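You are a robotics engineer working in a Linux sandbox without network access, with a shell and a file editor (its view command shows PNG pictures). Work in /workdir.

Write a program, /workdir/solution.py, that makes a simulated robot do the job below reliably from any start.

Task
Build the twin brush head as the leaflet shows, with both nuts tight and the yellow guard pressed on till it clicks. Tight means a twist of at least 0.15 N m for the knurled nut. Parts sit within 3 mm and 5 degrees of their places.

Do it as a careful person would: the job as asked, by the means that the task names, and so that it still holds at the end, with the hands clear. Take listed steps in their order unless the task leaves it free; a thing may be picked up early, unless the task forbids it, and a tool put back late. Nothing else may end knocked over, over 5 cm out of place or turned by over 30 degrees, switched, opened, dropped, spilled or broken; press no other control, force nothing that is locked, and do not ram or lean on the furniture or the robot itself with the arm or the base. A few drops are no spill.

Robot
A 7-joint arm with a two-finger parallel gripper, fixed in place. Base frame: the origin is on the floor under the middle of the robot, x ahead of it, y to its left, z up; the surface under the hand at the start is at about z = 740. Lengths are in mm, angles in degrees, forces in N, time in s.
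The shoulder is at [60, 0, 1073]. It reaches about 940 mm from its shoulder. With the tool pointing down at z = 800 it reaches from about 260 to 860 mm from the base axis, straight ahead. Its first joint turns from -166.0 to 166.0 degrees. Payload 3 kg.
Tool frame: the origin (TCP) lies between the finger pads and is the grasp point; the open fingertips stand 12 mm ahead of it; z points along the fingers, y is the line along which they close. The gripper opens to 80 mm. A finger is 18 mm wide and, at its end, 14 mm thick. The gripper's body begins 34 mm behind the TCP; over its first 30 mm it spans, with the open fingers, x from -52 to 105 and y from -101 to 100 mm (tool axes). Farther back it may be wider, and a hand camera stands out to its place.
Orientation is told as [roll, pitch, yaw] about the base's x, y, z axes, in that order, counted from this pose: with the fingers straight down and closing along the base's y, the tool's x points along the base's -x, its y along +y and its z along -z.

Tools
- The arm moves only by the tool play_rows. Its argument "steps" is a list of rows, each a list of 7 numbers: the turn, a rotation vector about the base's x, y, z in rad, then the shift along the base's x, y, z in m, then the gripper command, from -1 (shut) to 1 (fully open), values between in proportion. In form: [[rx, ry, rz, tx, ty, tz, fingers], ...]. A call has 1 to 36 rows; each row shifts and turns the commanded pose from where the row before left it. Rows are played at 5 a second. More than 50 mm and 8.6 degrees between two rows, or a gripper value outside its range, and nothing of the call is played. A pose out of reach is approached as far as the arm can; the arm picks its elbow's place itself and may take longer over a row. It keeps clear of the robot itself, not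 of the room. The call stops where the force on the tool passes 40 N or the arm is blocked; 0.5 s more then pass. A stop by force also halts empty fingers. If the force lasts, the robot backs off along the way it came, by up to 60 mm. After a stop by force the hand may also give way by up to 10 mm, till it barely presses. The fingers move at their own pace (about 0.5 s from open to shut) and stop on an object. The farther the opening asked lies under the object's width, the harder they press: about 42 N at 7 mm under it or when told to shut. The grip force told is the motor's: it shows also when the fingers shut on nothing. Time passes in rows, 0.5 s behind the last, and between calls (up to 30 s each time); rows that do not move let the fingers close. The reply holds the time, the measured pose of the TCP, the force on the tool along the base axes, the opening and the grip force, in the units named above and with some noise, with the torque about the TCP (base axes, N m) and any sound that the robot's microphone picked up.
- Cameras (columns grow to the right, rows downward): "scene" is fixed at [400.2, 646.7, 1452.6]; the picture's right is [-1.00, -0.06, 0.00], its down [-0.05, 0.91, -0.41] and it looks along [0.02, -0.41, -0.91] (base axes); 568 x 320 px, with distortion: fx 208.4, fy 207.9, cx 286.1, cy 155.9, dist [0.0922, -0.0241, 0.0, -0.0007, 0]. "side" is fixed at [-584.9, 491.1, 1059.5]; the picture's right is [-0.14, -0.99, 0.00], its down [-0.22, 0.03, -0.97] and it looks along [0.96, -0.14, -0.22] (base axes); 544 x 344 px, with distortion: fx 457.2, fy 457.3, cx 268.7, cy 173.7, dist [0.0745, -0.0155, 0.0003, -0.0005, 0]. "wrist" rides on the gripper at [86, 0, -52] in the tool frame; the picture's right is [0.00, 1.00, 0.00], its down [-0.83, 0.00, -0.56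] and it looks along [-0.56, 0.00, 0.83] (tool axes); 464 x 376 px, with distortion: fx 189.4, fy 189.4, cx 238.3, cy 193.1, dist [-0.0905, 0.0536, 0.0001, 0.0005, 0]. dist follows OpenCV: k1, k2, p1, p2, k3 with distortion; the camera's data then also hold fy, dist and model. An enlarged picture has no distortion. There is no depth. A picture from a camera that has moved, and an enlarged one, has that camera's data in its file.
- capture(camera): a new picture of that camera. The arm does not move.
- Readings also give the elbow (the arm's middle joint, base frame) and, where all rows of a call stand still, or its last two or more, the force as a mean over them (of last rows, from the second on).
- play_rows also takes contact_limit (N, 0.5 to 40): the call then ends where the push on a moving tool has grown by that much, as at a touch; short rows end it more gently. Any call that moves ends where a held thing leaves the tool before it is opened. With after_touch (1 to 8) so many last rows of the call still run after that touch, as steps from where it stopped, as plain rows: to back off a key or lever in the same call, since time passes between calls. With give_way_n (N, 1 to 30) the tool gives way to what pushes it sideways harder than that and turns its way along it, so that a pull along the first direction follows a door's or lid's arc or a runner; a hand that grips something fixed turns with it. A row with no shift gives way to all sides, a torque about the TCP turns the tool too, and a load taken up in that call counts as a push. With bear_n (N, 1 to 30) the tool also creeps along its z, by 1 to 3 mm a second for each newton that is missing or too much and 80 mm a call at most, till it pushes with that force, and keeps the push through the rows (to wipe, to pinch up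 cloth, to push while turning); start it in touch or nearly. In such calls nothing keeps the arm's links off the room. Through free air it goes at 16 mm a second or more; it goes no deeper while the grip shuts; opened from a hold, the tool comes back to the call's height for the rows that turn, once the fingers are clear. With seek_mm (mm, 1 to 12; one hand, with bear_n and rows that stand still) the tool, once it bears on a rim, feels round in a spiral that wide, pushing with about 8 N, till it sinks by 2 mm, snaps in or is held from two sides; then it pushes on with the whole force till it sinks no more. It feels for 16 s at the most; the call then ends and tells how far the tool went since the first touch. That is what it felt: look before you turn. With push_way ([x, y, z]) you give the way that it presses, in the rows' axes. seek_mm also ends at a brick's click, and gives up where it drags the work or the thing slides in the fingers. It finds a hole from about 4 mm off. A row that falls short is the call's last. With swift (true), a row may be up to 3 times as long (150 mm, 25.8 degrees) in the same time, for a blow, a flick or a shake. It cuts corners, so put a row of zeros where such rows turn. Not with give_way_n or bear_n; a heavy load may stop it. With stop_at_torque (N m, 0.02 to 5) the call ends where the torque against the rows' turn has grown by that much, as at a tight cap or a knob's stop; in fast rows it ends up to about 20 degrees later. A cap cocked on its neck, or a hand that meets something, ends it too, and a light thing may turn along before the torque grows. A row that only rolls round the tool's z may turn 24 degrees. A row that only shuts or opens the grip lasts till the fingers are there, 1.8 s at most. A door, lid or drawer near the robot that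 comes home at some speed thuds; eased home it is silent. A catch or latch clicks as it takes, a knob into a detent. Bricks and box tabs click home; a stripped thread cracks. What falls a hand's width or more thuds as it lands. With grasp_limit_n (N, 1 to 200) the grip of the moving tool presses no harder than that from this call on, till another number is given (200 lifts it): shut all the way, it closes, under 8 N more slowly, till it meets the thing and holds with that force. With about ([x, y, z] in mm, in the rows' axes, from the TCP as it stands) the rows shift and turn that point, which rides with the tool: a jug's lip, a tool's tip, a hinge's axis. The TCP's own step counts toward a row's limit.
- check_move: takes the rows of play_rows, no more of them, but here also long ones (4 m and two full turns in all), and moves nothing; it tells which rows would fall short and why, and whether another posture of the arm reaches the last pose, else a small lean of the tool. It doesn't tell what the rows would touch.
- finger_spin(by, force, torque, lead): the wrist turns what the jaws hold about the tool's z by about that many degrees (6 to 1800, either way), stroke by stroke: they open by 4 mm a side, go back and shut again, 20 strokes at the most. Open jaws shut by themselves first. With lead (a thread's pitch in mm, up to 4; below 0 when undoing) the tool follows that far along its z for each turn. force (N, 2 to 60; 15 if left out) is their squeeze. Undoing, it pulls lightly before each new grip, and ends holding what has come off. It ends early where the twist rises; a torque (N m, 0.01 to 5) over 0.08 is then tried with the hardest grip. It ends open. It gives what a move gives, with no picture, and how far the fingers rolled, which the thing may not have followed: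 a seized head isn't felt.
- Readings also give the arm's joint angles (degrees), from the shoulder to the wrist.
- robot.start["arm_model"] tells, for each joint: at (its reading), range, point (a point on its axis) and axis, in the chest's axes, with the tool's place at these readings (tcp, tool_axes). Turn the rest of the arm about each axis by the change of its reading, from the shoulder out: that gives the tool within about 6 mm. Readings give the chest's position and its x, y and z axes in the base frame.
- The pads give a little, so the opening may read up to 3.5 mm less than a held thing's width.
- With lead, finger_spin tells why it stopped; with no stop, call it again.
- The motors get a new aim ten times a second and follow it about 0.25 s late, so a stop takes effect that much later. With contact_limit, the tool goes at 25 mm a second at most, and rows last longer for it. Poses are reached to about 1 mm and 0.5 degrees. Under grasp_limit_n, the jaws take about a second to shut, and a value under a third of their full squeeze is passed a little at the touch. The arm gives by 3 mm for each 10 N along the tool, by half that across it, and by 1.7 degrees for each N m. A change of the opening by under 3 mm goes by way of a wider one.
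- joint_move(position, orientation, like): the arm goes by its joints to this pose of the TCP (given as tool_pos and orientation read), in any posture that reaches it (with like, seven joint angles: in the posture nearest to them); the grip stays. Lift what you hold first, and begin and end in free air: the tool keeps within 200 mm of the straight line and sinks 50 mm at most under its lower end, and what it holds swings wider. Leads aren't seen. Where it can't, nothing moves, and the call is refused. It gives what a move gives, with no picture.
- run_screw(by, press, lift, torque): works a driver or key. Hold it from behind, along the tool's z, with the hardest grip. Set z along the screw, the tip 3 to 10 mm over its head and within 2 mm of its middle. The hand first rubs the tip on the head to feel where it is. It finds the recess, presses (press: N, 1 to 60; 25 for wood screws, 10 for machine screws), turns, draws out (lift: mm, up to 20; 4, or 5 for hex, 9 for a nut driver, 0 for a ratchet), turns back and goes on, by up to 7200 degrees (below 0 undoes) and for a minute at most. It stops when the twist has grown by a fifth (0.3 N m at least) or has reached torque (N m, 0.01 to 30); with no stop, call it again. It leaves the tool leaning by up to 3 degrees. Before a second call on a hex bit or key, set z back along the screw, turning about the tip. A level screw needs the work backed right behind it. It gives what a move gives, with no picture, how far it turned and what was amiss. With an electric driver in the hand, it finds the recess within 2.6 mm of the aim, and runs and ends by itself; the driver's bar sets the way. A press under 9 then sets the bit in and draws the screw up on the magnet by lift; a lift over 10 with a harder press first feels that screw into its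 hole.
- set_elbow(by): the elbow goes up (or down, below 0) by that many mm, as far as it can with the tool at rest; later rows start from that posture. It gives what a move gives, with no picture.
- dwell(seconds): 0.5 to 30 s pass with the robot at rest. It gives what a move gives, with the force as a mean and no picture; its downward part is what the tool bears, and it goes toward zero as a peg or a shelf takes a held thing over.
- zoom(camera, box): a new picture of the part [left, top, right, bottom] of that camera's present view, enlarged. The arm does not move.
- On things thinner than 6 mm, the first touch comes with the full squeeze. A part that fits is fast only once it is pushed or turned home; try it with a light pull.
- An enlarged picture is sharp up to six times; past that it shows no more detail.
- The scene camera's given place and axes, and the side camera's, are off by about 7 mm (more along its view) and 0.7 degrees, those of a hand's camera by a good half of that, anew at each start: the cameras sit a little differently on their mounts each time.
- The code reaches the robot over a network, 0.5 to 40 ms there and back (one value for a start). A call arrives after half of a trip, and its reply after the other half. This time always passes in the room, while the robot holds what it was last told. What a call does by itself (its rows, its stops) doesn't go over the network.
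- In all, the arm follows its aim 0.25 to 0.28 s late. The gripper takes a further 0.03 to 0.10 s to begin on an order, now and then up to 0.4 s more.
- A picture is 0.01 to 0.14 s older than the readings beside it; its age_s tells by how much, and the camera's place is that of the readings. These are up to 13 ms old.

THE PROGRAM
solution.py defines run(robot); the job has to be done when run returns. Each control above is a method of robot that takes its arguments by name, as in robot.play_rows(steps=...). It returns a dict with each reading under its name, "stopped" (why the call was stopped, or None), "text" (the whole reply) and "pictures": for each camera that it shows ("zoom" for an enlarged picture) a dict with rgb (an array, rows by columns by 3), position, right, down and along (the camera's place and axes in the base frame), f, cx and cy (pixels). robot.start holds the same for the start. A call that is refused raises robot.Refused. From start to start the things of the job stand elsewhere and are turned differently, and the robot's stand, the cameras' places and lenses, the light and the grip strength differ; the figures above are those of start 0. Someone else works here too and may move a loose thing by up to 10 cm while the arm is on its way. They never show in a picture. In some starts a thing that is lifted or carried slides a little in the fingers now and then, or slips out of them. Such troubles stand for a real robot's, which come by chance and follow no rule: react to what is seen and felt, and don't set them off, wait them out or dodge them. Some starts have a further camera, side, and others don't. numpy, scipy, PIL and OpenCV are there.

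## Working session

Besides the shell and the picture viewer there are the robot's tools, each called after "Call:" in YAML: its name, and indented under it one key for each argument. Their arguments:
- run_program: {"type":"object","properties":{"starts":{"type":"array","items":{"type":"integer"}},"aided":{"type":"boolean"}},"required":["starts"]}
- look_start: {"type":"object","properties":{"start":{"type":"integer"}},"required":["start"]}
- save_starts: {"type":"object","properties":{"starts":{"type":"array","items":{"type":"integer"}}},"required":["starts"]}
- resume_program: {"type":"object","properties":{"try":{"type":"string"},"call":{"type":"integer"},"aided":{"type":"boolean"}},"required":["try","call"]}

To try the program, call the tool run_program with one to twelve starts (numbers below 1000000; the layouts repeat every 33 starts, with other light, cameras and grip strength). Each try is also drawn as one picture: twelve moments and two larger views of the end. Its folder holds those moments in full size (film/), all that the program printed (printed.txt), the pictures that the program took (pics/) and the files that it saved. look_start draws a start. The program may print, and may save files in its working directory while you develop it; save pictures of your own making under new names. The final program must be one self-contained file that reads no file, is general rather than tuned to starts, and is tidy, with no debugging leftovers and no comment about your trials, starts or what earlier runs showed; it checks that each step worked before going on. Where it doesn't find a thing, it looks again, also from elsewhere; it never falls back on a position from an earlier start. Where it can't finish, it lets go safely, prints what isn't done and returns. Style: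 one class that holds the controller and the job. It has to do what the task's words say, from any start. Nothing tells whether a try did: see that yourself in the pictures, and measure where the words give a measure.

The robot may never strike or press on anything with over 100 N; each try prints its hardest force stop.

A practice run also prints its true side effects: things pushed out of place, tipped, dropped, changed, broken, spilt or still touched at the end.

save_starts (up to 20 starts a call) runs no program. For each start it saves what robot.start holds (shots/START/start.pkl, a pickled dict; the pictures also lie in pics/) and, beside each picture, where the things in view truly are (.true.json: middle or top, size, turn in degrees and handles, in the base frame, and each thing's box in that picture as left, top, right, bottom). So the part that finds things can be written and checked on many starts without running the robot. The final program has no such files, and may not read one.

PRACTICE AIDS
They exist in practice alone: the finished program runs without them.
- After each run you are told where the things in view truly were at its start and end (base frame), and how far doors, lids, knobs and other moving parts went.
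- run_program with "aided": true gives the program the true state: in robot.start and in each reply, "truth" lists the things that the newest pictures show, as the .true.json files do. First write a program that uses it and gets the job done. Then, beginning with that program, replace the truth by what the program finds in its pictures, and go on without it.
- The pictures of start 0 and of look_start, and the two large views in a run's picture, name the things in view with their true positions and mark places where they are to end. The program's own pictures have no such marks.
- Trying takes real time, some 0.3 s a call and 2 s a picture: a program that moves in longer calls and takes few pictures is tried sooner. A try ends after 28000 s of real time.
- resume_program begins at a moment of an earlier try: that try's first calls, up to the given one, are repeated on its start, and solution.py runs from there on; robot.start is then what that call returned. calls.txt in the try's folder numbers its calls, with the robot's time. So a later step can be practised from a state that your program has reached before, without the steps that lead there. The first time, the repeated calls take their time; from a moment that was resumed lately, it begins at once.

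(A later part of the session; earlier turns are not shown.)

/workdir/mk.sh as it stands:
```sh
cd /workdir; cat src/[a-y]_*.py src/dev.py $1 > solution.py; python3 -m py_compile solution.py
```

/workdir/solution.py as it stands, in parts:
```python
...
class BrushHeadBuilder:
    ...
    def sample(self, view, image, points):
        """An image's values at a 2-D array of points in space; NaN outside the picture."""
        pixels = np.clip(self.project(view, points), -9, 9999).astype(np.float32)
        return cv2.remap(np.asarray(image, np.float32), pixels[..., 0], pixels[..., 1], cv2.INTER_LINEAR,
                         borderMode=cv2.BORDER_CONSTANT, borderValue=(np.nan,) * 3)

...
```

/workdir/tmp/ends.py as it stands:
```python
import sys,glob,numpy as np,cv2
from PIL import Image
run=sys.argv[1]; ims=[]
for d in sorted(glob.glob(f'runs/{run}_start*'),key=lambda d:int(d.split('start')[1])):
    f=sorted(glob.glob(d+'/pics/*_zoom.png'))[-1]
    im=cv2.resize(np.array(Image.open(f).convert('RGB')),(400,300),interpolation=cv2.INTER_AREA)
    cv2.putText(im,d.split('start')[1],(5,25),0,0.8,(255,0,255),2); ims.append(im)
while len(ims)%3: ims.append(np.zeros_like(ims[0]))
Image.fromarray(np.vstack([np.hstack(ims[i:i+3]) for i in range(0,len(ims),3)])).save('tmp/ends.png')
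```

Call:
run_program:
  starts: [934013,122933,576580,164896,882273,72797,527692,952583,892128,781989,759990,595317]

```text
start 934013: the program ran to its end; ended at 1166 s after 563 calls; force stops 0; side effects: none; picture: runs/051_start934013/film.png
truly, at the start (base frame, mm): steel wire wheel middle [195.0, 791.0, 747.0], turned 79.0 degrees; spacer collar middle [276.0, 325.0, 747.0], turned -119.0 degrees; steel wire wheel middle [255.0, 416.0, 747.0], turned 158.0 degrees; spacer collar middle [481.0, 99.0, 747.0], turned 170.0 degrees; brass wire wheel middle [21.0, 734.0, 747.0], turned -32.0 degrees; spacer collar middle [300.0, 258.0, 747.0], turned -19.0 degrees; brass wire wheel middle [41.0, 628.0, 747.0], turned 175.0 degrees; spacer collar middle [455.0, 184.0, 747.0], turned 64.0 degrees; red nylon wheel middle [157.0, 592.0, 747.0], turned 134.0 degrees; spacer collar middle [154.0, 466.0, 747.0], turned 142.0 degrees; red nylon wheel middle [351.0, 677.0, 747.0], turned 48.0 degrees; spacer collar middle [668.0, 375.0, 747.0], turned 149.0 degrees; guide roller middle [553.0, 333.0, 760.0], turned -69.0 degrees; guide roller middle [184.0, 375.0, 760.0], turned -160.0 degrees; knurled nut middle [591.0, 439.0, 750.0], turned 155.0 degrees; knurled nut middle [372.0, 317.0, 750.0], turned -89.0 degrees
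truly, at the end (base frame, mm): steel wire wheel middle [328.0, 527.0, 804.0], turned 135.0 degrees; spacer collar middle [294.0, 562.0, 804.0], turned -105.0 degrees; steel wire wheel middle [293.0, 562.0, 790.0], turned -165.0 degrees; spacer collar middle [294.0, 562.0, 860.0], turned -105.0 degrees; brass wire wheel middle [329.0, 527.0, 832.0], turned -45.0 degrees; spacer collar middle [328.0, 527.0, 818.0], turned 15.0 degrees; brass wire wheel middle [294.0, 562.0, 818.0], turned -165.0 degrees; spacer collar middle [294.0, 562.0, 832.0], turned 134.0 degrees; red nylon wheel middle [328.0, 527.0, 860.0], turned -105.0 degrees; spacer collar middle [328.0, 527.0, 790.0], turned -165.0 degrees; red nylon wheel middle [294.0, 561.0, 846.0], turned -105.0 degrees; spacer collar middle [329.0, 527.0, 846.0], turned -105.0 degrees; guide roller middle [286.0, 496.0, 800.0], turned -63.0 degrees; guide roller middle [262.0, 520.0, 800.0], turned 128.0 degrees; knurled nut middle [328.0, 527.0, 878.0], turned -142.0 degrees; knurled nut middle [294.0, 562.0, 878.0], turned -29.0 degrees

start 122933: the program ran to its end; ended at 1138 s after 531 calls; force stops 0; side effects: none; picture: runs/051_start122933/film.png
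truly, at the start (base frame, mm): steel wire wheel middle [272.0, 821.0, 747.0], turned 91.0 degrees; spacer collar middle [184.0, 498.0, 747.0], turned 89.0 degrees; steel wire wheel middle [350.0, 346.0, 747.0], turned -61.0 degrees; spacer collar middle [588.0, 347.0, 747.0], turned 14.0 degrees; brass wire wheel middle [94.0, 700.0, 747.0], turned -138.0 degrees; spacer collar middle [626.0, 453.0, 747.0], turned -81.0 degrees; brass wire wheel middle [180.0, 621.0, 747.0], turned -132.0 degrees; spacer collar middle [538.0, 206.0, 747.0], turned -124.0 degrees; red nylon wheel middle [129.0, 814.0, 747.0], turned 136.0 degrees; spacer collar middle [500.0, 453.0, 747.0], turned -141.0 degrees; red nylon wheel middle [378.0, 716.0, 747.0], turned -100.0 degrees; spacer collar middle [318.0, 441.0, 747.0], turned 40.0 degrees; guide roller middle [467.0, 390.0, 760.0], turned 141.0 degrees; guide roller middle [551.0, 441.0, 760.0], turned -92.0 degrees; knurled nut middle [412.0, 214.0, 750.0], turned 39.0 degrees; knurled nut middle [507.0, 308.0, 750.0], turned -154.0 degrees
truly, at the end (base frame, mm): steel wire wheel middle [364.0, 562.0, 804.0], turned 135.0 degrees; spacer collar middle [330.0, 597.0, 804.0], turned 135.0 degrees; steel wire wheel middle [329.0, 597.0, 790.0], turned 15.0 degrees; spacer collar middle [364.0, 562.0, 846.0], turned 76.0 degrees; brass wire wheel middle [364.0, 562.0, 832.0], turned -105.0 degrees; spacer collar middle [329.0, 597.0, 832.0], turned -104.0 degrees; brass wire wheel middle [330.0, 597.0, 818.0], turned -105.0 degrees; spacer collar middle [330.0, 597.0, 860.0], turned -45.0 degrees; red nylon wheel middle [364.0, 562.0, 860.0], turned -164.0 degrees; spacer collar middle [364.0, 562.0, 818.0], turned -42.0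 degrees; red nylon wheel middle [329.0, 597.0, 846.0], turned -165.0 degrees; spacer collar middle [364.0, 562.0, 790.0], turned 75.0 degrees; guide roller middle [298.0, 555.0, 800.0], turned 98.0 degrees; guide roller middle [321.0, 531.0, 800.0], turned -134.0 degrees; knurled nut middle [364.0, 562.0, 878.0], turned 98.0 degrees; knurled nut middle [329.0, 597.0, 878.0], turned -99.0 degrees

start 576580: the program ran to its end; ended at 1118 s after 533 calls; force stops 0; side effects: none; picture: runs/051_start576580/film.png
truly, at the start (base frame, mm): steel wire wheel middle [327.0, 591.0, 747.0], turned -19.0 degrees; spacer collar middle [490.0, 78.0, 747.0], turned -127.0 degrees; steel wire wheel middle [354.0, 472.0, 747.0], turned 179.0 degrees; spacer collar middle [535.0, 145.0, 747.0], turned 138.0 degrees; brass wire wheel middle [443.0, 584.0, 747.0], turned -74.0 degrees; spacer collar middle [405.0, -1.0, 747.0], turned -134.0 degrees; brass wire wheel middle [634.0, 627.0, 747.0], turned -151.0 degrees; spacer collar middle [311.0, -21.0, 747.0], turned 115.0 degrees; red nylon wheel middle [630.0, 528.0, 747.0], turned 174.0 degrees; spacer collar middle [401.0, 365.0, 747.0], turned -49.0 degrees; red nylon wheel middle [623.0, 437.0, 747.0], turned 86.0 degrees; spacer collar middle [601.0, -2.0, 747.0], turned 129.0 degrees; guide roller middle [305.0, 202.0, 760.0], turned 53.0 degrees; guide roller middle [376.0, 76.0, 760.0], turned 58.0 degrees; knurled nut middle [424.0, 201.0, 750.0], turned -96.0 degrees; knurled nut middle [741.0, -78.0, 750.0], turned 106.0 degrees
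truly, at the end (base frame, mm): steel wire wheel middle [505.0, 290.0, 804.0], turned -30.0 degrees; spacer collar middle [505.0, 291.0, 818.0], turned -90.0 degrees; steel wire wheel middle [505.0, 340.0, 790.0], turned 150.0 degrees; spacer collar middle [505.0, 339.0, 804.0], turned -91.0 degrees; brass wire wheel middle [505.0, 290.0, 832.0], turned -90.0 degrees; spacer collar middle [505.0, 290.0, 846.0], turned -90.0 degrees; brass wire wheel middle [505.0, 339.0, 818.0], turned 30.0 degrees; spacer collar middle [505.0, 339.0, 832.0], turned -151.0 degrees; red nylon wheel middle [505.0, 290.0, 860.0], turned -149.0 degrees; spacer collar middle [505.0, 290.0, 790.0], turned 30.0 degrees; red nylon wheel middle [505.0, 339.0, 846.0], turned 90.0 degrees; spacer collar middle [505.0, 339.0, 860.0], turned 150.0 degrees; guide roller middle [453.0, 332.0, 800.0], turned -19.0 degrees; guide roller middle [453.0, 298.0, 800.0], turned 0.0 degrees; knurled nut middle [505.0, 340.0, 878.0], turned -61.0 degrees; knurled nut middle [505.0, 291.0, 878.0], turned 158.0 degrees

start 164896: the program ran to its end; ended at 915 s after 434 calls; force stops 0; side effects: none; picture: runs/051_start164896/film.png
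truly, at the start (base frame, mm): steel wire wheel middle [767.0, -240.0, 747.0], turned 83.0 degrees; spacer collar middle [624.0, -463.0, 747.0], turned -104.0 degrees; steel wire wheel middle [411.0, -281.0, 747.0], turned -94.0 degrees; spacer collar middle [355.0, -394.0, 747.0], turned -49.0 degrees; brass wire wheel middle [584.0, -156.0, 747.0], turned -119.0 degrees; spacer collar middle [350.0, -541.0, 747.0], turned 58.0 degrees; brass wire wheel middle [504.0, -210.0, 747.0], turned 16.0 degrees; spacer collar middle [390.0, -616.0, 747.0], turned 72.0 degrees; red nylon wheel middle [619.0, -51.0, 747.0], turned 6.0 degrees; spacer collar middle [252.0, -704.0, 747.0], turned -109.0 degrees; red nylon wheel middle [597.0, -262.0, 747.0], turned 52.0 degrees; spacer collar middle [438.0, -591.0, 747.0], turned -171.0 degrees; guide roller middle [249.0, -496.0, 760.0], turned -113.0 degrees; guide roller middle [98.0, -547.0, 760.0], turned -98.0 degrees; knurled nut middle [429.0, -509.0, 750.0], turned 157.0 degrees; knurled nut middle [329.0, -490.0, 750.0], turned 162.0 degrees
truly, at the end (base frame, mm): steel wire wheel middle [492.0, -434.0, 804.0], turned 105.0 degrees; spacer collar middle [492.0, -435.0, 790.0], turned 165.0 degrees; steel wire wheel middle [526.0, -400.0, 790.0], turned -15.0 degrees; spacer collar middle [526.0, -400.0, 804.0], turned -15.0 degrees; brass wire wheel middle [492.0, -435.0, 832.0], turned -75.0 degrees; spacer collar middle [526.0, -400.0, 832.0], turned 165.0 degrees; brass wire wheel middle [526.0, -400.0, 818.0], turned 45.0 degrees; spacer collar middle [492.0, -435.0, 846.0], turned 107.0 degrees; red nylon wheel middle [491.0, -435.0, 860.0], turned -15.0 degrees; spacer collar middle [526.0, -400.0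, 860.0], turned -135.0 degrees; red nylon wheel middle [526.0, -400.0, 846.0], turned 105.0 degrees; spacer collar middle [492.0, -434.0, 818.0], turned -134.0 degrees; guide roller middle [484.0, -368.0, 800.0], turned -93.0 degrees; guide roller middle [460.0, -392.0, 800.0], turned -102.0 degrees; knurled nut middle [526.0, -400.0, 878.0], turned 150.0 degrees; knurled nut middle [492.0, -435.0, 878.0], turned -142.0 degrees

start 882273: the program ran to its end; ended at 1167 s after 523 calls; force stops 1, the hardest at 40 N; side effects: none; picture: runs/051_start882273/film.png
truly, at the start (base frame, mm): steel wire wheel middle [250.0, 596.0, 747.0], turned 71.0 degrees; spacer collar middle [635.0, 69.0, 747.0], turned -104.0 degrees; steel wire wheel middle [366.0, 521.0, 747.0], turned -128.0 degrees; spacer collar middle [319.0, 358.0, 747.0], turned -24.0 degrees; brass wire wheel middle [154.0, 552.0, 747.0], turned 140.0 degrees; spacer collar middle [749.0, 323.0, 747.0], turned 164.0 degrees; brass wire wheel middle [385.0, 756.0, 747.0], turned 122.0 degrees; spacer collar middle [549.0, 230.0, 747.0], turned 141.0 degrees; red nylon wheel middle [242.0, 436.0, 747.0], turned -94.0 degrees; spacer collar middle [427.0, 217.0, 747.0], turned 28.0 degrees; red nylon wheel middle [592.0, 492.0, 747.0], turned 154.0 degrees; spacer collar middle [725.0, 416.0, 747.0], turned -146.0 degrees; guide roller middle [471.0, 284.0, 760.0], turned -140.0 degrees; guide roller middle [713.0, 163.0, 760.0], turned 7.0 degrees; knurled nut middle [726.0, 264.0, 750.0], turned 133.0 degrees; knurled nut middle [691.0, 212.0, 750.0], turned -24.0 degrees
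truly, at the end (base frame, mm): steel wire wheel middle [505.0, 421.0, 804.0], turned 135.0 degrees; spacer collar middle [471.0, 455.0, 860.0], turned -45.0 degrees; steel wire wheel middle [471.0, 456.0, 790.0], turned 15.0 degrees; spacer collar middle [505.0, 421.0, 790.0], turned 16.0 degrees; brass wire wheel middle [505.0, 421.0, 832.0], turned 135.0 degrees; spacer collar middle [506.0, 421.0, 846.0], turned 75.0 degrees; brass wire wheel middle [470.0, 455.0, 818.0], turned -165.0 degrees; spacer collar middle [471.0, 456.0, 804.0], turned -105.0 degrees; red nylon wheel middle [505.0, 421.0, 860.0], turned -45.0 degrees; spacer collar middle [505.0, 421.0, 818.0], turned 75.0 degrees; red nylon wheel middle [471.0, 456.0, 846.0], turned 75.0 degrees; guide roller middle [439.0, 413.0, 800.0], turned -175.0 degrees; guide roller middle [463.0, 390.0, 800.0], turned -52.0 degrees; knurled nut middle [505.0, 421.0, 878.0], turned -64.0 degrees; knurled nut middle [471.0, 456.0, 878.0], turned -8.0 degrees; yellow guard middle [512.0, 463.0, 828.0], turned -45.0 degrees

start 72797: the program ran to its end; ended at 1505 s after 714 calls; force stops 0; side effects: none; picture: runs/051_start72797/film.png
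truly, at the start (base frame, mm): steel wire wheel middle [674.0, 229.0, 747.0], turned 62.0 degrees; spacer collar middle [492.0, -61.0, 747.0], turned -26.0 degrees; steel wire wheel middle [515.0, 248.0, 747.0], turned 151.0 degrees; spacer collar middle [513.0, -268.0, 747.0], turned -34.0 degrees; brass wire wheel middle [697.0, 324.0, 747.0], turned -114.0 degrees; spacer collar middle [410.0, 1.0, 747.0], turned -85.0 degrees; brass wire wheel middle [752.0, 95.0, 747.0], turned -176.0 degrees; spacer collar middle [701.0, 7.0, 747.0], turned 48.0 degrees; red nylon wheel middle [407.0, 273.0, 747.0], turned -78.0 degrees; spacer collar middle [590.0, -248.0, 747.0], turned 178.0 degrees; red nylon wheel middle [555.0, 161.0, 747.0], turned 83.0 degrees; spacer collar middle [678.0, -133.0, 747.0], turned 79.0 degrees; guide roller middle [763.0, -109.0, 760.0], turned 14.0 degrees; guide roller middle [555.0, -359.0, 760.0], turned -147.0 degrees; knurled nut middle [655.0, -291.0, 750.0], turned 137.0 degrees; knurled nut middle [465.0, -348.0, 750.0], turned -86.0 degrees
truly, at the end (base frame, mm): steel wire wheel middle [605.0, 39.0, 790.0], turned 90.0 degrees; spacer collar middle [605.0, 40.0, 804.0], turned 149.0 degrees; steel wire wheel middle [605.0, -9.0, 804.0], turned 150.0 degrees; spacer collar middle [605.0, 40.0, 860.0], turned 30.0 degrees; brass wire wheel middle [605.0, -9.0, 832.0], turned -90.0 degrees; spacer collar middle [605.0, 39.0, 832.0], turned -30.0 degrees; brass wire wheel middle [605.0, 39.0, 818.0], turned -30.0 degrees; red nylon wheel middle [604.0, -10.0, 860.0], turned -90.0 degrees; spacer collar middle [605.0, -10.0, 846.0], turned -151.0 degrees; red nylon wheel middle [605.0, 39.0, 846.0], turned -150.0 degrees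; spacer collar middle [605.0, -9.0, 818.0], turned 90.0 degrees; guide roller middle [553.0, 32.0, 800.0], turned -20.0 degrees; guide roller middle [553.0, -2.0, 800.0], turned -150.0 degrees; knurled nut middle [605.0, 39.0, 878.0], turned -150.0 degrees; knurled nut middle [605.0, -10.0, 878.0], turned -1.0 degrees; yellow guard middle [639.0, 15.0, 828.0], turned -90.0 degrees

start 527692: the program ran to its end; ended at 1482 s after 727 calls; force stops 0; side effects: none; picture: runs/051_start527692/film.png
truly, at the start (base frame, mm): steel wire wheel middle [610.0, -410.0, 747.0], turned 4.0 degrees; spacer collar middle [395.0, -557.0, 747.0], turned -19.0 degrees; steel wire wheel middle [751.0, -235.0, 747.0], turned 40.0 degrees; spacer collar middle [332.0, -358.0, 747.0], turned -166.0 degrees; brass wire wheel middle [450.0, -160.0, 747.0], turned 107.0 degrees; spacer collar middle [243.0, -363.0, 747.0], turned 69.0 degrees; brass wire wheel middle [601.0, -63.0, 747.0], turned 176.0 degrees; spacer collar middle [277.0, -424.0, 747.0], turned 143.0 degrees; red nylon wheel middle [573.0, -204.0, 747.0], turned -13.0 degrees; spacer collar middle [564.0, -503.0, 747.0], turned 130.0 degrees; red nylon wheel middle [716.0, -137.0, 747.0], turned 60.0 degrees; spacer collar middle [321.0, -652.0, 747.0], turned 161.0 degrees; guide roller middle [373.0, -470.0, 760.0], turned 33.0 degrees; guide roller middle [246.0, -500.0, 760.0], turned 151.0 degrees; knurled nut middle [143.0, -505.0, 750.0], turned 49.0 degrees; knurled nut middle [475.0, -536.0, 750.0], turned 38.0 degrees
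truly, at the end (base frame, mm): steel wire wheel middle [526.0, -329.0, 790.0], turned -75.0 degrees; spacer collar middle [526.0, -330.0, 804.0], turned 45.0 degrees; steel wire wheel middle [492.0, -364.0, 804.0], turned 45.0 degrees; spacer collar middle [492.0, -364.0, 790.0], turned -135.0 degrees; brass wire wheel middle [526.0, -329.0, 818.0], turned 165.0 degrees; spacer collar middle [526.0, -330.0, 832.0], turned 105.0 degrees; brass wire wheel middle [491.0, -364.0, 832.0], turned 165.0 degrees; spacer collar middle [492.0, -364.0, 818.0], turned -134.0 degrees; red nylon wheel middle [526.0, -330.0, 846.0], turned 105.0 degrees; spacer collar middle [491.0, -364.0, 846.0], turned 105.0 degrees; red nylon wheel middle [491.0, -364.0, 860.0], turned 106.0 degrees; spacer collar middle [526.0, -330.0, 860.0], turned -135.0 degrees; guide roller middle [484.0, -298.0, 800.0], turned 0.0 degrees; guide roller middle [460.0, -322.0, 800.0], turned 130.0 degrees; knurled nut middle [492.0, -364.0, 878.0], turned 129.0 degrees; knurled nut middle [526.0, -330.0, 878.0], turned 100.0 degrees

start 952583: the program ran to its end; ended at 1137 s after 555 calls; force stops 0; side effects: none; picture: runs/051_start952583/film.png
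truly, at the start (base frame, mm): steel wire wheel middle [653.0, 319.0, 747.0], turned -77.0 degrees; spacer collar middle [752.0, 193.0, 747.0], turned 134.0 degrees; steel wire wheel middle [456.0, 333.0, 747.0], turned 127.0 degrees; spacer collar middle [441.0, 220.0, 747.0], turned 158.0 degrees; brass wire wheel middle [469.0, 430.0, 747.0], turned -59.0 degrees; spacer collar middle [429.0, -134.0, 747.0], turned -110.0 degrees; brass wire wheel middle [637.0, 457.0, 747.0], turned -121.0 degrees; spacer collar middle [587.0, -121.0, 747.0], turned -111.0 degrees; red nylon wheel middle [565.0, 278.0, 747.0], turned -177.0 degrees; spacer collar middle [492.0, -216.0, 747.0], turned 87.0 degrees; red nylon wheel middle [437.0, 130.0, 747.0], turned 63.0 degrees; spacer collar middle [504.0, 45.0, 747.0], turned -5.0 degrees; guide roller middle [453.0, -34.0, 760.0], turned -145.0 degrees; guide roller middle [527.0, -46.0, 760.0], turned -122.0 degrees; knurled nut middle [662.0, -162.0, 750.0], turned 168.0 degrees; knurled nut middle [743.0, -115.0, 750.0], turned 151.0 degrees
truly, at the end (base frame, mm): steel wire wheel middle [605.0, 140.0, 790.0], turned -90.0 degrees; spacer collar middle [605.0, 139.0, 804.0], turned -90.0 degrees; steel wire wheel middle [605.0, 91.0, 804.0], turned 150.0 degrees; spacer collar middle [605.0, 91.0, 818.0], turned 150.0 degrees; brass wire wheel middle [605.0, 90.0, 832.0], turned -30.0 degrees; spacer collar middle [605.0, 90.0, 846.0], turned -30.0 degrees; brass wire wheel middle [605.0, 140.0, 818.0], turned -90.0 degrees; spacer collar middle [605.0, 139.0, 832.0], turned -30.0 degrees; red nylon wheel middle [605.0, 139.0, 846.0], turned -30.0 degrees; spacer collar middle [605.0, 140.0, 860.0], turned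 150.0 degrees; red nylon wheel middle [605.0, 91.0, 860.0], turned 87.0 degrees; spacer collar middle [605.0, 91.0, 790.0], turned 30.0 degrees; guide roller middle [553.0, 98.0, 800.0], turned 175.0 degrees; guide roller middle [553.0, 132.0, 800.0], turned -161.0 degrees; knurled nut middle [605.0, 91.0, 878.0], turned -112.0 degrees; knurled nut middle [605.0, 140.0, 878.0], turned -165.0 degrees

start 892128: the program ran to its end; ended at 1114 s after 544 calls; force stops 0; side effects: none; picture: runs/051_start892128/film.png
truly, at the start (base frame, mm): steel wire wheel middle [370.0, -171.0, 747.0], turned -45.0 degrees; spacer collar middle [460.0, -497.0, 747.0], turned -92.0 degrees; steel wire wheel middle [772.0, -234.0, 747.0], turned -53.0 degrees; spacer collar middle [341.0, -551.0, 747.0], turned 125.0 degrees; brass wire wheel middle [596.0, -239.0, 747.0], turned -52.0 degrees; spacer collar middle [206.0, -286.0, 747.0], turned -171.0 degrees; brass wire wheel middle [487.0, -23.0, 747.0], turned -121.0 degrees; spacer collar middle [168.0, -449.0, 747.0], turned -157.0 degrees; red nylon wheel middle [664.0, -130.0, 747.0], turned -31.0 degrees; spacer collar middle [524.0, -396.0, 747.0], turned 44.0 degrees; red nylon wheel middle [297.0, -400.0, 747.0], turned -80.0 degrees; spacer collar middle [117.0, -484.0, 747.0], turned -178.0 degrees; guide roller middle [251.0, -494.0, 760.0], turned -24.0 degrees; guide roller middle [218.0, -521.0, 760.0], turned 130.0 degrees; knurled nut middle [322.0, -296.0, 750.0], turned 125.0 degrees; knurled nut middle [217.0, -349.0, 750.0], turned 52.0 degrees
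truly, at the end (base frame, mm): steel wire wheel middle [455.0, -330.0, 790.0], turned -15.0 degrees; spacer collar middle [455.0, -329.0, 804.0], turned -136.0 degrees; steel wire wheel middle [421.0, -364.0, 804.0], turned -16.0 degrees; spacer collar middle [421.0, -364.0, 818.0], turned -135.0 degrees; brass wire wheel middle [456.0, -329.0, 818.0], turned -15.0 degrees; spacer collar middle [455.0, -330.0, 832.0], turned -75.0 degrees; brass wire wheel middle [421.0, -364.0, 832.0], turned -135.0 degrees; spacer collar middle [421.0, -364.0, 846.0], turned -74.0 degrees; red nylon wheel middle [420.0, -364.0, 860.0], turned -17.0 degrees; spacer collar middle [421.0, -364.0, 790.0], turned -75.0 degrees; red nylon wheel middle [456.0, -330.0, 846.0], turned -16.0 degrees; spacer collar middle [455.0, -330.0, 860.0], turned -75.0 degrees; guide roller middle [414.0, -298.0, 800.0], turned -115.0 degrees; guide roller middle [389.0, -322.0, 800.0], turned 113.0 degrees; knurled nut middle [455.0, -329.0, 878.0], turned -172.0 degrees; knurled nut middle [421.0, -364.0, 878.0], turned 118.0 degrees

start 781989: the program ran to its end; ended at 1353 s after 654 calls; force stops 0; side effects: none; picture: runs/051_start781989/film.png
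truly, at the start (base frame, mm): steel wire wheel middle [44.0, 517.0, 747.0], turned -128.0 degrees; spacer collar middle [364.0, 287.0, 747.0], turned 90.0 degrees; steel wire wheel middle [145.0, 372.0, 747.0], turned -94.0 degrees; spacer collar middle [492.0, 435.0, 747.0], turned -160.0 degrees; brass wire wheel middle [182.0, 574.0, 747.0], turned -136.0 degrees; spacer collar middle [458.0, 240.0, 747.0], turned 10.0 degrees; brass wire wheel middle [120.0, 642.0, 747.0], turned -36.0 degrees; spacer collar middle [462.0, 553.0, 747.0], turned -175.0 degrees; red nylon wheel middle [239.0, 329.0, 747.0], turned -162.0 degrees; spacer collar middle [430.0, 496.0, 747.0], turned 170.0 degrees; red nylon wheel middle [238.0, 658.0, 747.0], turned -113.0 degrees; spacer collar middle [477.0, 333.0, 747.0], turned 173.0 degrees; guide roller middle [389.0, 238.0, 760.0], turned 67.0 degrees; guide roller middle [621.0, 180.0, 760.0], turned -124.0 degrees; knurled nut middle [533.0, 104.0, 750.0], turned -163.0 degrees; knurled nut middle [562.0, 146.0, 750.0], turned -116.0 degrees
truly, at the end (base frame, mm): steel wire wheel middle [364.0, 421.0, 804.0], turned -105.0 degrees; spacer collar middle [364.0, 421.0, 846.0], turned 135.0 degrees; steel wire wheel middle [329.0, 456.0, 790.0], turned -105.0 degrees; spacer collar middle [329.0, 456.0, 804.0], turned 135.0 degrees; brass wire wheel middle [329.0, 456.0, 818.0], turned -105.0 degrees; spacer collar middle [329.0, 456.0, 860.0], turned 15.0 degrees; brass wire wheel middle [364.0, 421.0, 832.0], turned -45.0 degrees; spacer collar middle [364.0, 421.0, 818.0], turned -105.0 degrees; red nylon wheel middle [329.0, 455.0, 846.0], turned -105.0 degrees; spacer collar middle [364.0, 421.0, 790.0], turned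 75.0 degrees; red nylon wheel middle [364.0, 421.0, 860.0], turned -105.0 degrees; spacer collar middle [329.0, 456.0, 832.0], turned -45.0 degrees; guide roller middle [298.0, 414.0, 800.0], turned 28.0 degrees; guide roller middle [322.0, 389.0, 800.0], turned -87.0 degrees; knurled nut middle [364.0, 421.0, 878.0], turned -85.0 degrees; knurled nut middle [329.0, 456.0, 878.0], turned -27.0 degrees

start 759990: the program ran to its end; ended at 989 s after 452 calls; force stops 0; side effects: none; picture: runs/051_start759990/film.png
truly, at the start (base frame, mm): steel wire wheel middle [23.0, 580.0, 747.0], turned -136.0 degrees; spacer collar middle [429.0, 182.0, 747.0], turned -4.0 degrees; steel wire wheel middle [224.0, 395.0, 747.0], turned 24.0 degrees; spacer collar middle [348.0, 198.0, 747.0], turned -101.0 degrees; brass wire wheel middle [115.0, 681.0, 747.0], turned -138.0 degrees; spacer collar middle [438.0, 250.0, 747.0], turned -146.0 degrees; brass wire wheel middle [185.0, 632.0, 747.0], turned -20.0 degrees; spacer collar middle [343.0, 293.0, 747.0], turned -55.0 degrees; red nylon wheel middle [248.0, 730.0, 747.0], turned -158.0 degrees; spacer collar middle [345.0, 641.0, 747.0], turned -31.0 degrees; red nylon wheel middle [87.0, 519.0, 747.0], turned -81.0 degrees; spacer collar middle [488.0, 527.0, 747.0], turned -72.0 degrees; guide roller middle [539.0, 152.0, 760.0], turned -11.0 degrees; guide roller middle [295.0, 268.0, 760.0], turned -34.0 degrees; knurled nut middle [648.0, 341.0, 750.0], turned 88.0 degrees; knurled nut middle [215.0, 500.0, 750.0], turned 135.0 degrees
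truly, at the end (base frame, mm): steel wire wheel middle [364.0, 492.0, 804.0], turned -165.0 degrees; spacer collar middle [330.0, 527.0, 860.0], turned 75.0 degrees; steel wire wheel middle [330.0, 526.0, 790.0], turned 75.0 degrees; spacer collar middle [364.0, 491.0, 846.0], turned -45.0 degrees; brass wire wheel middle [364.0, 491.0, 832.0], turned -105.0 degrees; spacer collar middle [330.0, 526.0, 832.0], turned -106.0 degrees; brass wire wheel middle [330.0, 526.0, 818.0], turned 14.0 degrees; spacer collar middle [364.0, 492.0, 818.0], turned -105.0 degrees; red nylon wheel middle [330.0, 526.0, 846.0], turned -165.0 degrees; spacer collar middle [364.0, 491.0, 790.0], turned -105.0 degrees; red nylon wheel middle [364.0, 491.0, 860.0], turned -104.0 degrees; spacer collar middle [330.0, 526.0, 804.0], turned 14.0 degrees; guide roller middle [322.0, 460.0, 800.0], turned -19.0 degrees; guide roller middle [298.0, 484.0, 800.0], turned -78.0 degrees; knurled nut middle [364.0, 492.0, 878.0], turned 117.0 degrees; knurled nut middle [330.0, 526.0, 878.0], turned -113.0 degrees

start 595317: the program ran to its end; ended at 1191 s after 550 calls; force stops 0; side effects: none; picture: runs/051_start595317/film.png
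truly, at the start (base frame, mm): steel wire wheel middle [604.0, -164.0, 747.0], turned -111.0 degrees; spacer collar middle [482.0, -374.0, 747.0], turned -77.0 degrees; steel wire wheel middle [809.0, -92.0, 747.0], turned 105.0 degrees; spacer collar middle [701.0, -496.0, 747.0], turned 133.0 degrees; brass wire wheel middle [816.0, -296.0, 747.0], turned -58.0 degrees; spacer collar middle [511.0, -418.0, 747.0], turned 142.0 degrees; brass wire wheel middle [661.0, -97.0, 747.0], turned -148.0 degrees; spacer collar middle [777.0, -177.0, 747.0], turned -153.0 degrees; red nylon wheel middle [525.0, -271.0, 747.0], turned -44.0 degrees; spacer collar middle [730.0, -407.0, 747.0], turned -86.0 degrees; red nylon wheel middle [879.0, -229.0, 747.0], turned 154.0 degrees; spacer collar middle [498.0, -208.0, 747.0], turned -96.0 degrees; guide roller middle [411.0, -412.0, 760.0], turned 86.0 degrees; guide roller middle [461.0, -436.0, 760.0], turned 72.0 degrees; knurled nut middle [551.0, -511.0, 750.0], turned -146.0 degrees; knurled nut middle [478.0, -644.0, 750.0], turned -117.0 degrees
truly, at the end (base frame, mm): steel wire wheel middle [668.0, -329.0, 790.0], turned -135.0 degrees; spacer collar middle [633.0, -364.0, 818.0], turned 106.0 degrees; steel wire wheel middle [633.0, -364.0, 804.0], turned 105.0 degrees; spacer collar middle [668.0, -330.0, 860.0], turned -15.0 degrees; brass wire wheel middle [633.0, -364.0, 832.0], turned 106.0 degrees; spacer collar middle [668.0, -329.0, 804.0], turned 167.0 degrees; brass wire wheel middle [668.0, -329.0, 818.0], turned -135.0 degrees; spacer collar middle [633.0, -364.0, 846.0], turned -135.0 degrees; red nylon wheel middle [668.0, -329.0, 846.0], turned -15.0 degrees; spacer collar middle [633.0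, -364.0, 790.0], turned 165.0 degrees; red nylon wheel middle [633.0, -364.0, 860.0], turned -15.0 degrees; spacer collar middle [667.0, -330.0, 832.0], turned -15.0 degrees; guide roller middle [602.0, -322.0, 800.0], turned 126.0 degrees; guide roller middle [626.0, -298.0, 800.0], turned 44.0 degrees; knurled nut middle [668.0, -329.0, 878.0], turned -101.0 degrees; knurled nut middle [633.0, -364.0, 878.0], turned -59.0 degrees
```

```bash
cd /workdir && wc -c runs/051_*/printed.txt; python3 tmp/ends.py 051; grep -v "play_rows$\|zoom$" runs/051_start882273/calls.txt | head -30; cat src/dev.py; cat tmp/full.py
```

```text
0 runs/051_start122933/printed.txt
0 runs/051_start164896/printed.txt
0 runs/051_start527692/printed.txt
0 runs/051_start576580/printed.txt
0 runs/051_start595317/printed.txt
0 runs/051_start72797/printed.txt
0 runs/051_start759990/printed.txt
0 runs/051_start781989/printed.txt
0 runs/051_start882273/printed.txt
0 runs/051_start892128/printed.txt
0 runs/051_start934013/printed.txt
0 runs/051_start952583/printed.txt
0 total
347 555.4 s joint_move
398 714.9 s finger_spin
405 783.9 s finger_spin
412 838.6 s finger_spin
438 925.3 s finger_spin
445 994.6 s finger_spin
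452 1070.4 s finger_spin


import pickle, time, os
def fmt(x):
    if isinstance(x,np.ndarray): return str(np.round(x,1).tolist())
    if isinstance(x,float): return f'{x:.2f}'
    return str(x)
class Timed:
    def __init__(s,r): s._r=r; s.T={}
    def __getattr__(s,k):
        f=getattr(s._r,k)
        if k in('start','Refused'): return f
        def g(*a,**kw):
            t=time.time(); r=f(*a,**kw); e=s.T.setdefault(k,[0,0]); e[0]+=1; e[1]+=time.time()-t; return r
        return g
class Dev(BrushHeadBuilder):
    def __init__(s, robot):
        s.log=[]; s.tag=''; s.last_pic=None; s.lines=[]; s.events=[]; s.t0=time.time(); s.done=0
        super().__init__(Timed(robot))
    def p(s,*a): s.lines.append(' '.join(map(str,a)))
    def ev(s,t): s.events.append(f'{t}@{s.reading["time"]:.0f}'); s.p('##',t)
    def view_of(s, picture, on_hand=True):
        s.last_pic=picture
        return super().view_of(picture,on_hand)
    def enlarged(s,*a,**k):
        v=super().enlarged(*a,**k)
        s.log.append(dict(pic=s.last_pic,tag=s.tag,reading={k:v for k,v in s.reading.items() if k not in('pictures','text','arm_model')},kit=s.kit,err=s.mount_error.copy(),cast=s.cast,bench_z=s.bench_z))
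        return v
    def show(s,tag=''):
        l=s.reading
        s.p(tag,'t',l['time'],'kit',fmt(s.in_kit(s.pos)) if s.kit is not None else fmt(s.pos),'o',l['orientation'],'F',l['force'],'gap',l['finger_gap'],l['grip_force'],('STOP '+l['stopped'][:75].replace('stopped in row','r').replace('the force on the tool','F')[:60]) if l['stopped'] else '')
    def save(s):
        pickle.dump(s.log,open('log.pkl','wb'))
        s.p('real',round(time.time()-s.t0),{k:(v[0],round(v[1])) for k,v in s.robot.T.items()})
        open('dev.txt','w').write('\n'.join(s.lines)+'\n'); print('done',s.done,'real',round(time.time()-s.t0),' '.join(s.events)[:700])
    def play(s,rows,**o):
        r=super().play(rows,**o)
        if not r: s.show('   stop')
        if not r and 'as much as' not in s.reading['stopped'] and 'torque' not in s.reading['stopped']: s.ev('STOP:'+s.reading['stopped'].split(':')[-1][:30])
        if 'heard' in s.reading: s.ev('heard:'+str(s.reading['heard']))
        return r
    def survey(s):
        tag=s.tag; s.tag='survey'; n=len(s.log); r=super().survey(); s.tag=tag
        if n>12: s.ev('survey')
        s.p(f'survey#{n}',' '.join(f'{p.kind[:2]}{getattr(p,"score",9):.2f}' for p in s.stock),'missing',s.missing(),'spots',[fmt(s.in_kit(x)[:2]) for x in r[:8]],len(r))
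        s.log[-1]['state']=s.state()
        return r
    def state(s):
        import copy
        return copy.deepcopy({k:getattr(s,k) for k in('stock','fitted','clutter','litter','room','awkward','tried','leaflet','misses','held')})
    def examine(s,spot):
        tag=s.tag; s.tag='examine'; n=len(s.log); st=s.state(); s.fits=[]; t=time.process_time(); r=super().examine(spot); s.tag=tag
        if len(s.log)>n: s.log[n].update(spot=spot,state=st,views=len(s.log)-n)
        s.p(f'examine#{n}',fmt(s.in_kit(spot)[:2]),'r',round(s.radius(spot)),s.fits,'cpu',round(time.process_time()-t,1),'->',None if r is None else (r.kind,fmt(s.in_kit(r.middle)),'up',np.round(r.axes[:,2]@s.turn('z',s.kit[2]),2).tolist()))
        s.ev('ex:'+('-' if r is None else r.kind[:3]))
        return r
    def fit_stray(s,views,kind,voxels,taken):
        r=super().fit_stray(views,kind,voxels,taken); s.fits.append(f'{kind[:3]}{r.score:.2f}'); return r
    def plan_rescue(s,stray):
        r=super().plan_rescue(stray)
        s.p('  plan_rescue',stray.kind,None if r is None else (fmt(s.in_kit(r[0])),'dir',np.round(r[1][:,2]@s.turn('z',s.kit[2]),2).tolist(),'line',np.round(r[1][:,1]@s.turn('z',s.kit[2]),2).tolist(),r[2]))
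        if r is None: s.ev('noplan')
        return r
    def lift(s,stray,*plan):
        s.ev('rescue:'+stray.kind[:3]); r=super().lift(stray,*plan); s.show('  lifted' if r else '  RESCUE FAILED'); return r
    def plan_set_down(s):
        r=super().plan_set_down()
        s.p('  plan_set_down',None if r is None else (fmt(s.in_kit(r[0])[:2]),'r',round(s.radius(r[0])),'z',fmt(r[1][2]-s.bench_z),'turn',round(r[2]-s.bearing(r[0])),'pitch',round(r[3])),'gap',s.reading['finger_gap'])
        return r
    def fit_housing(s,views):
        q=super().fit_housing(views); s.p('cal',fmt(s.kit),fmt(s.bench_z),fmt(s.mount_error),fmt(q)); return q
    def fit_face(s,view,kind,middle,axes,reach,slack):
        m,A,q=super().fit_face(view,kind,middle,axes,reach,slack)
        s.log[-1].update(fit=(kind,middle,axes,reach,slack),got=(m,A,q),held=s.held is not None)
        d=(m-middle)@axes; rot=Rotation.from_matrix(axes.T@A).as_euler('xyz',degrees=True)
        s.p(f'  fit#{len(s.log)-1}',kind,'hand' if s.held else 'seat' if reach==3 else 'bench',f'q{q[:48].mean():.2f}/{q[48:].mean():.2f}','d',fmt(d),'rot',fmt(rot),'gap',s.reading['finger_gap'])
        if s.held and (np.linalg.norm(d)>2.5 or np.hypot(*rot[:2])>2.5 or q.mean()<.5): s.ev(f'slid:{kind[:3]}')
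        return m,A,q
    def inspect(s,part):
        r=super().inspect(part)
        if r is None: s.p('inspect miss',f'#{len(s.log)-1}',part.kind,fmt(part.pose)); s.ev('gone:'+part.kind[:3])
        return r
    def grasp(s,part,yaw,along):
        s.p('grasp',part.kind,fmt(part.pose),'r',round(s.radius(part.pose)),'turn',round(yaw-s.bearing(part.pose)),'along',along,'t',s.reading['time'])
        r=super().grasp(part,yaw,along)
        if not r: s.show('  GRASP FAILED'); s.ev('nograsp:'+part.kind[:3])
        return r
    def set_down(s):
        s.ev('setdown:'+s.held.kind[:3]); return super().set_down()
    def let_go(s):
        s.show('  release'); s.p('   foot',fmt(s.foot_height()),'elbow J3',s.reading['joint angles'][2]); super().let_go()
    def fit(s,place):
        s.p('==',place.name); super().fit(place); s.done+=1
    def tighten(s,place):
        s.show('  tighten'); r=super().tighten(place); s.p('  ',r,s.reading.get('fingers rolled'),s.reading['joint angles'],s.reading['stopped']); return r
    def regrip(s,*a):
        s.p('   spin',s.reading.get('fingers rolled'),s.reading['stopped'],'z',fmt(s.pos[2]-s.bench_z),'J',s.reading['joint angles']); r=super().regrip(*a); s.p('   regrip',r,s.reading['finger_gap']); return r
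    def resists(s):
        r=super().resists(); s.p('   resists',r); return r
    def square_up(s,rest):
        j=s.reading['joint angles'][2]; super().square_up(rest); s.p('  squared',j,s.reading['joint angles'][2])
    def seated(s,*a):
        r=super().seated(*a)
        if not r: s.ev('unseated')
        return r
    def fit_pins(s,views,pose):
        r=super().fit_pins(views,pose); s.p('  pins',fmt(pose-s.kit),np.round(r[0]-s.kit,2),r[1]); return r
    def track_housing(s):
        k=s.kit; tag=s.tag; s.tag='track'; super().track_housing(); s.tag=tag
        if k is not s.kit: s.ev('MOVED'+fmt(s.kit-k))
    def tighten_in_place(s,place):
        r=super().tighten_in_place(place); s.ev(f'inplace:{r}'); return r
    def plan_rake(s,stray,guard,pull):
        t=time.process_time(); r=super().plan_rake(stray,guard,pull)
        s.p('  plan_rake',stray.kind,'r',round(s.radius(stray.middle),1),None if r is None else ([p.kind for p in r[0]],'grip r',round(s.radius(r[1][0])),'turn',round(r[1][1]-s.bearing(r[1][0])),'hook r',round(s.radius(r[2][0])),'turn',round(r[2][1]-s.bearing(r[2][0])),'pitch',r[3]),'cpu',round(time.process_time()-t,1))
        s.log[-1]['rake']=(stray,pull,s.state())
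        s.ev('norake' if r is None else f'rake:{stray.kind[:3]}{s.radius(stray.middle):.0f}'+'B'*len(r[0]))
        return r
    def put_back(s):
        s.show('  put_back'); super().put_back()
def run(robot):
    b=Dev(robot)
    try: b.build()
    finally: b.save()
```

View /workdir/tmp/ends.png

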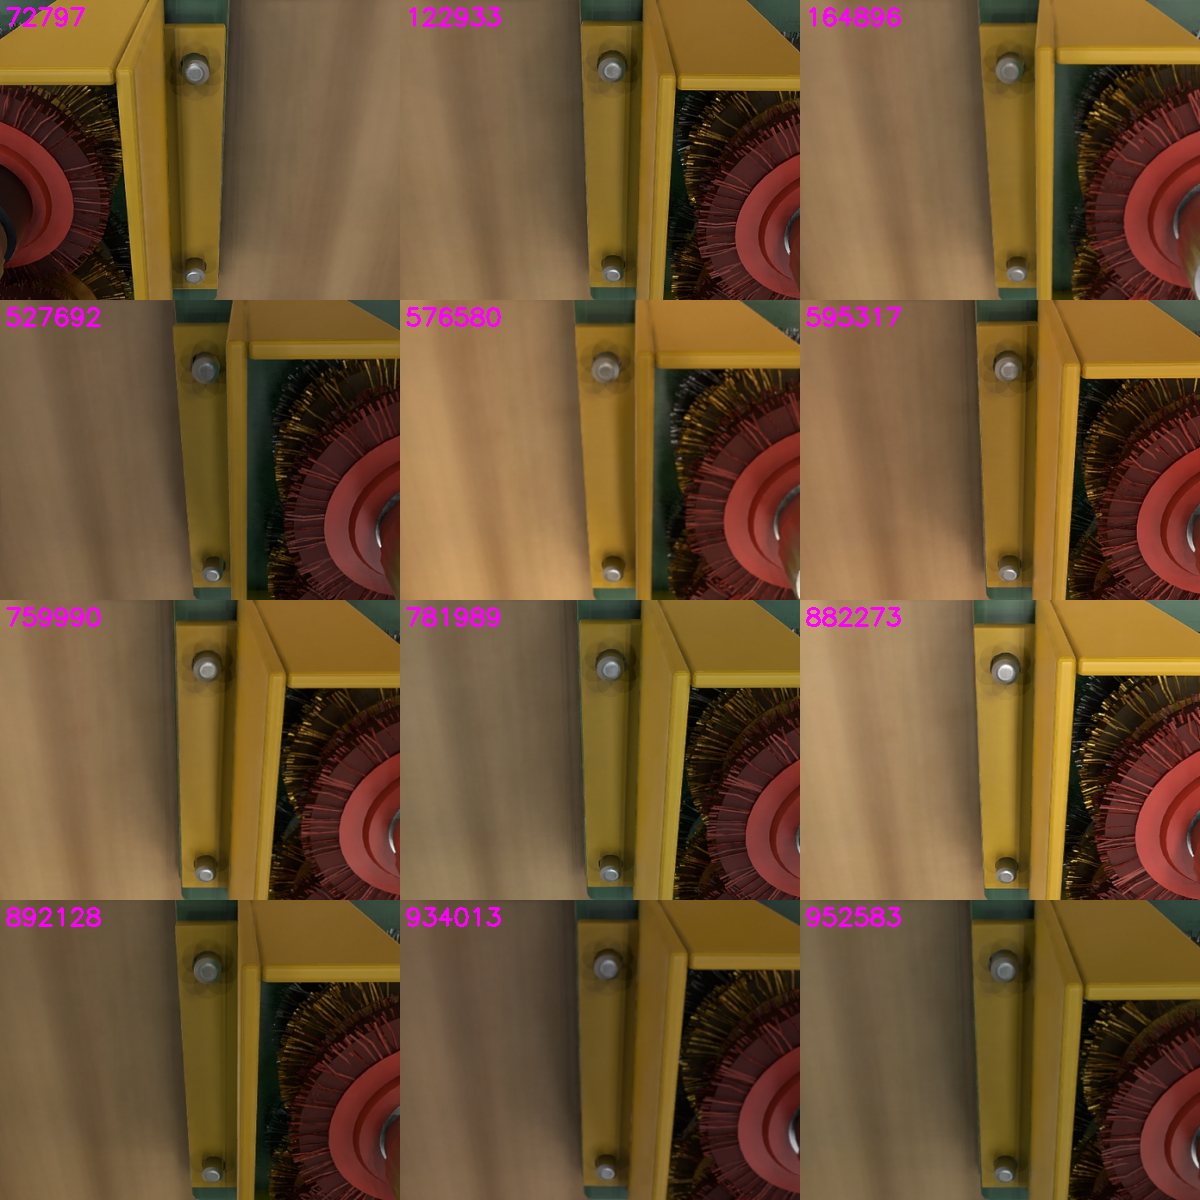

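View /workdir/runs/051_start882273/film.png

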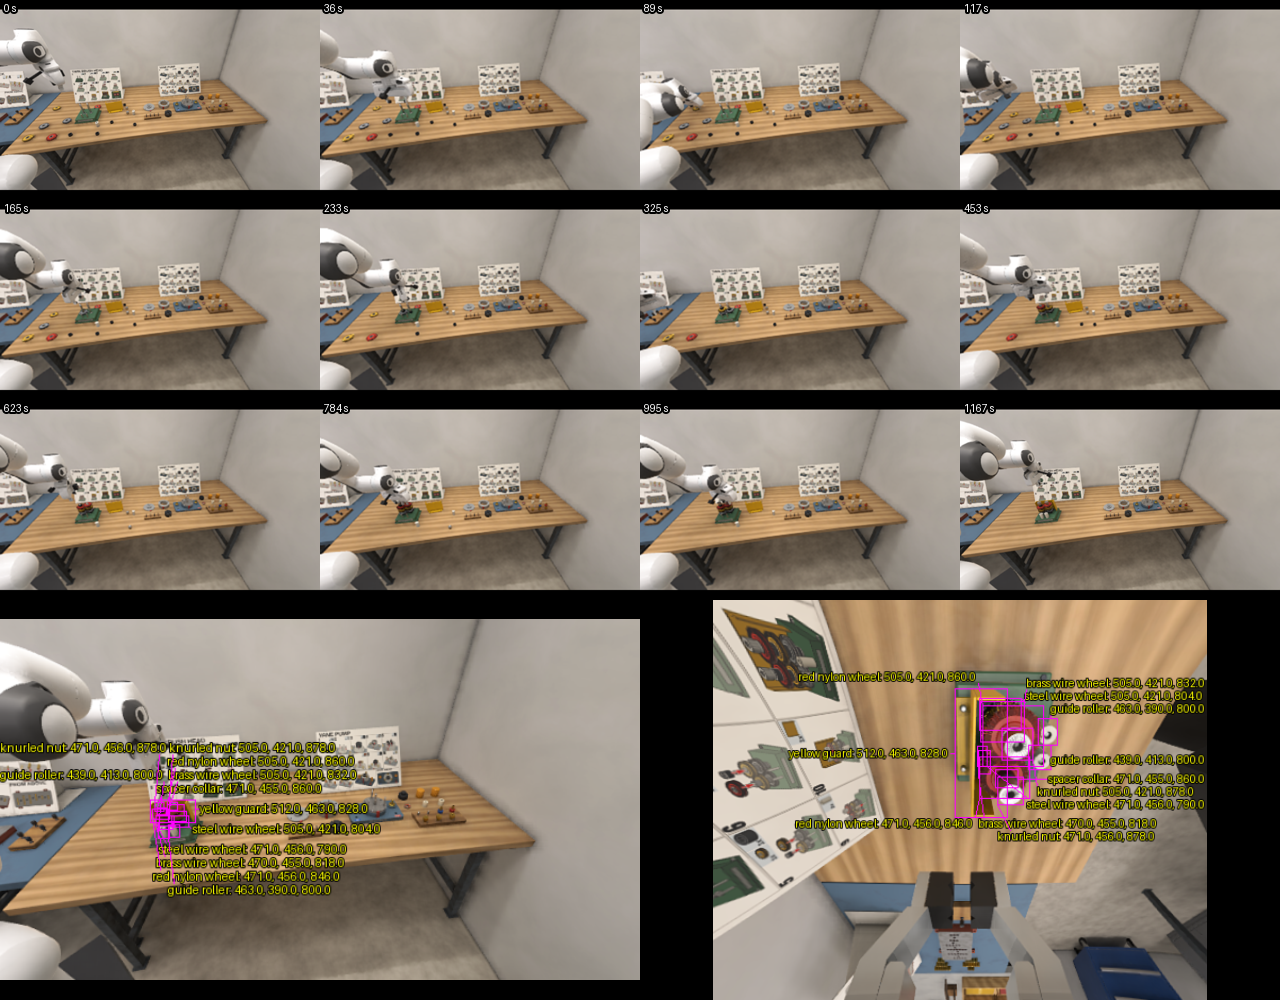

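```bash
cd /workdir && cmp solution.py tmp/final_048.py && bash mk.sh tmp/full.py && tail -5 solution.py && python3 - <<'E'
import random,os
used={int(d.split('start')[1]) for d in os.listdir('runs') if '_start' in d}|{int(d) for d in os.listdir('shots')}
r=random.Random(5212)
L=list(range(33)); r.shuffle(L); L+=r.sample(range(33),12)
out=[]
for l in L:
    while True:
        n=r.randrange(1000,30000)*33+l
        if n not in used and n<1000000: break
    used.add(n); out.append(n)
print(out[:9]); print(out[9:21]); print(out[21:33]); print(out[33:])
E
```

```text
        s.show('  put_back'); super().put_back()
def run(robot):
    b=Dev(robot)
    try: b.build()
    finally: b.save()
[789430, 561869, 794030, 465084, 179303, 438338, 667101, 99442, 745726]
[291190, 960279, 948045, 980908, 305055, 290468, 335333, 137883, 865155, 346864, 864473, 979678]
[961191, 679795, 797686, 714249, 256333, 902213, 346727, 374738, 514577, 585537, 147039, 685462]
[863534, 79405, 953475, 308186, 412774, 944283, 747403, 372802, 922167, 793724, 528730, 379703]
```

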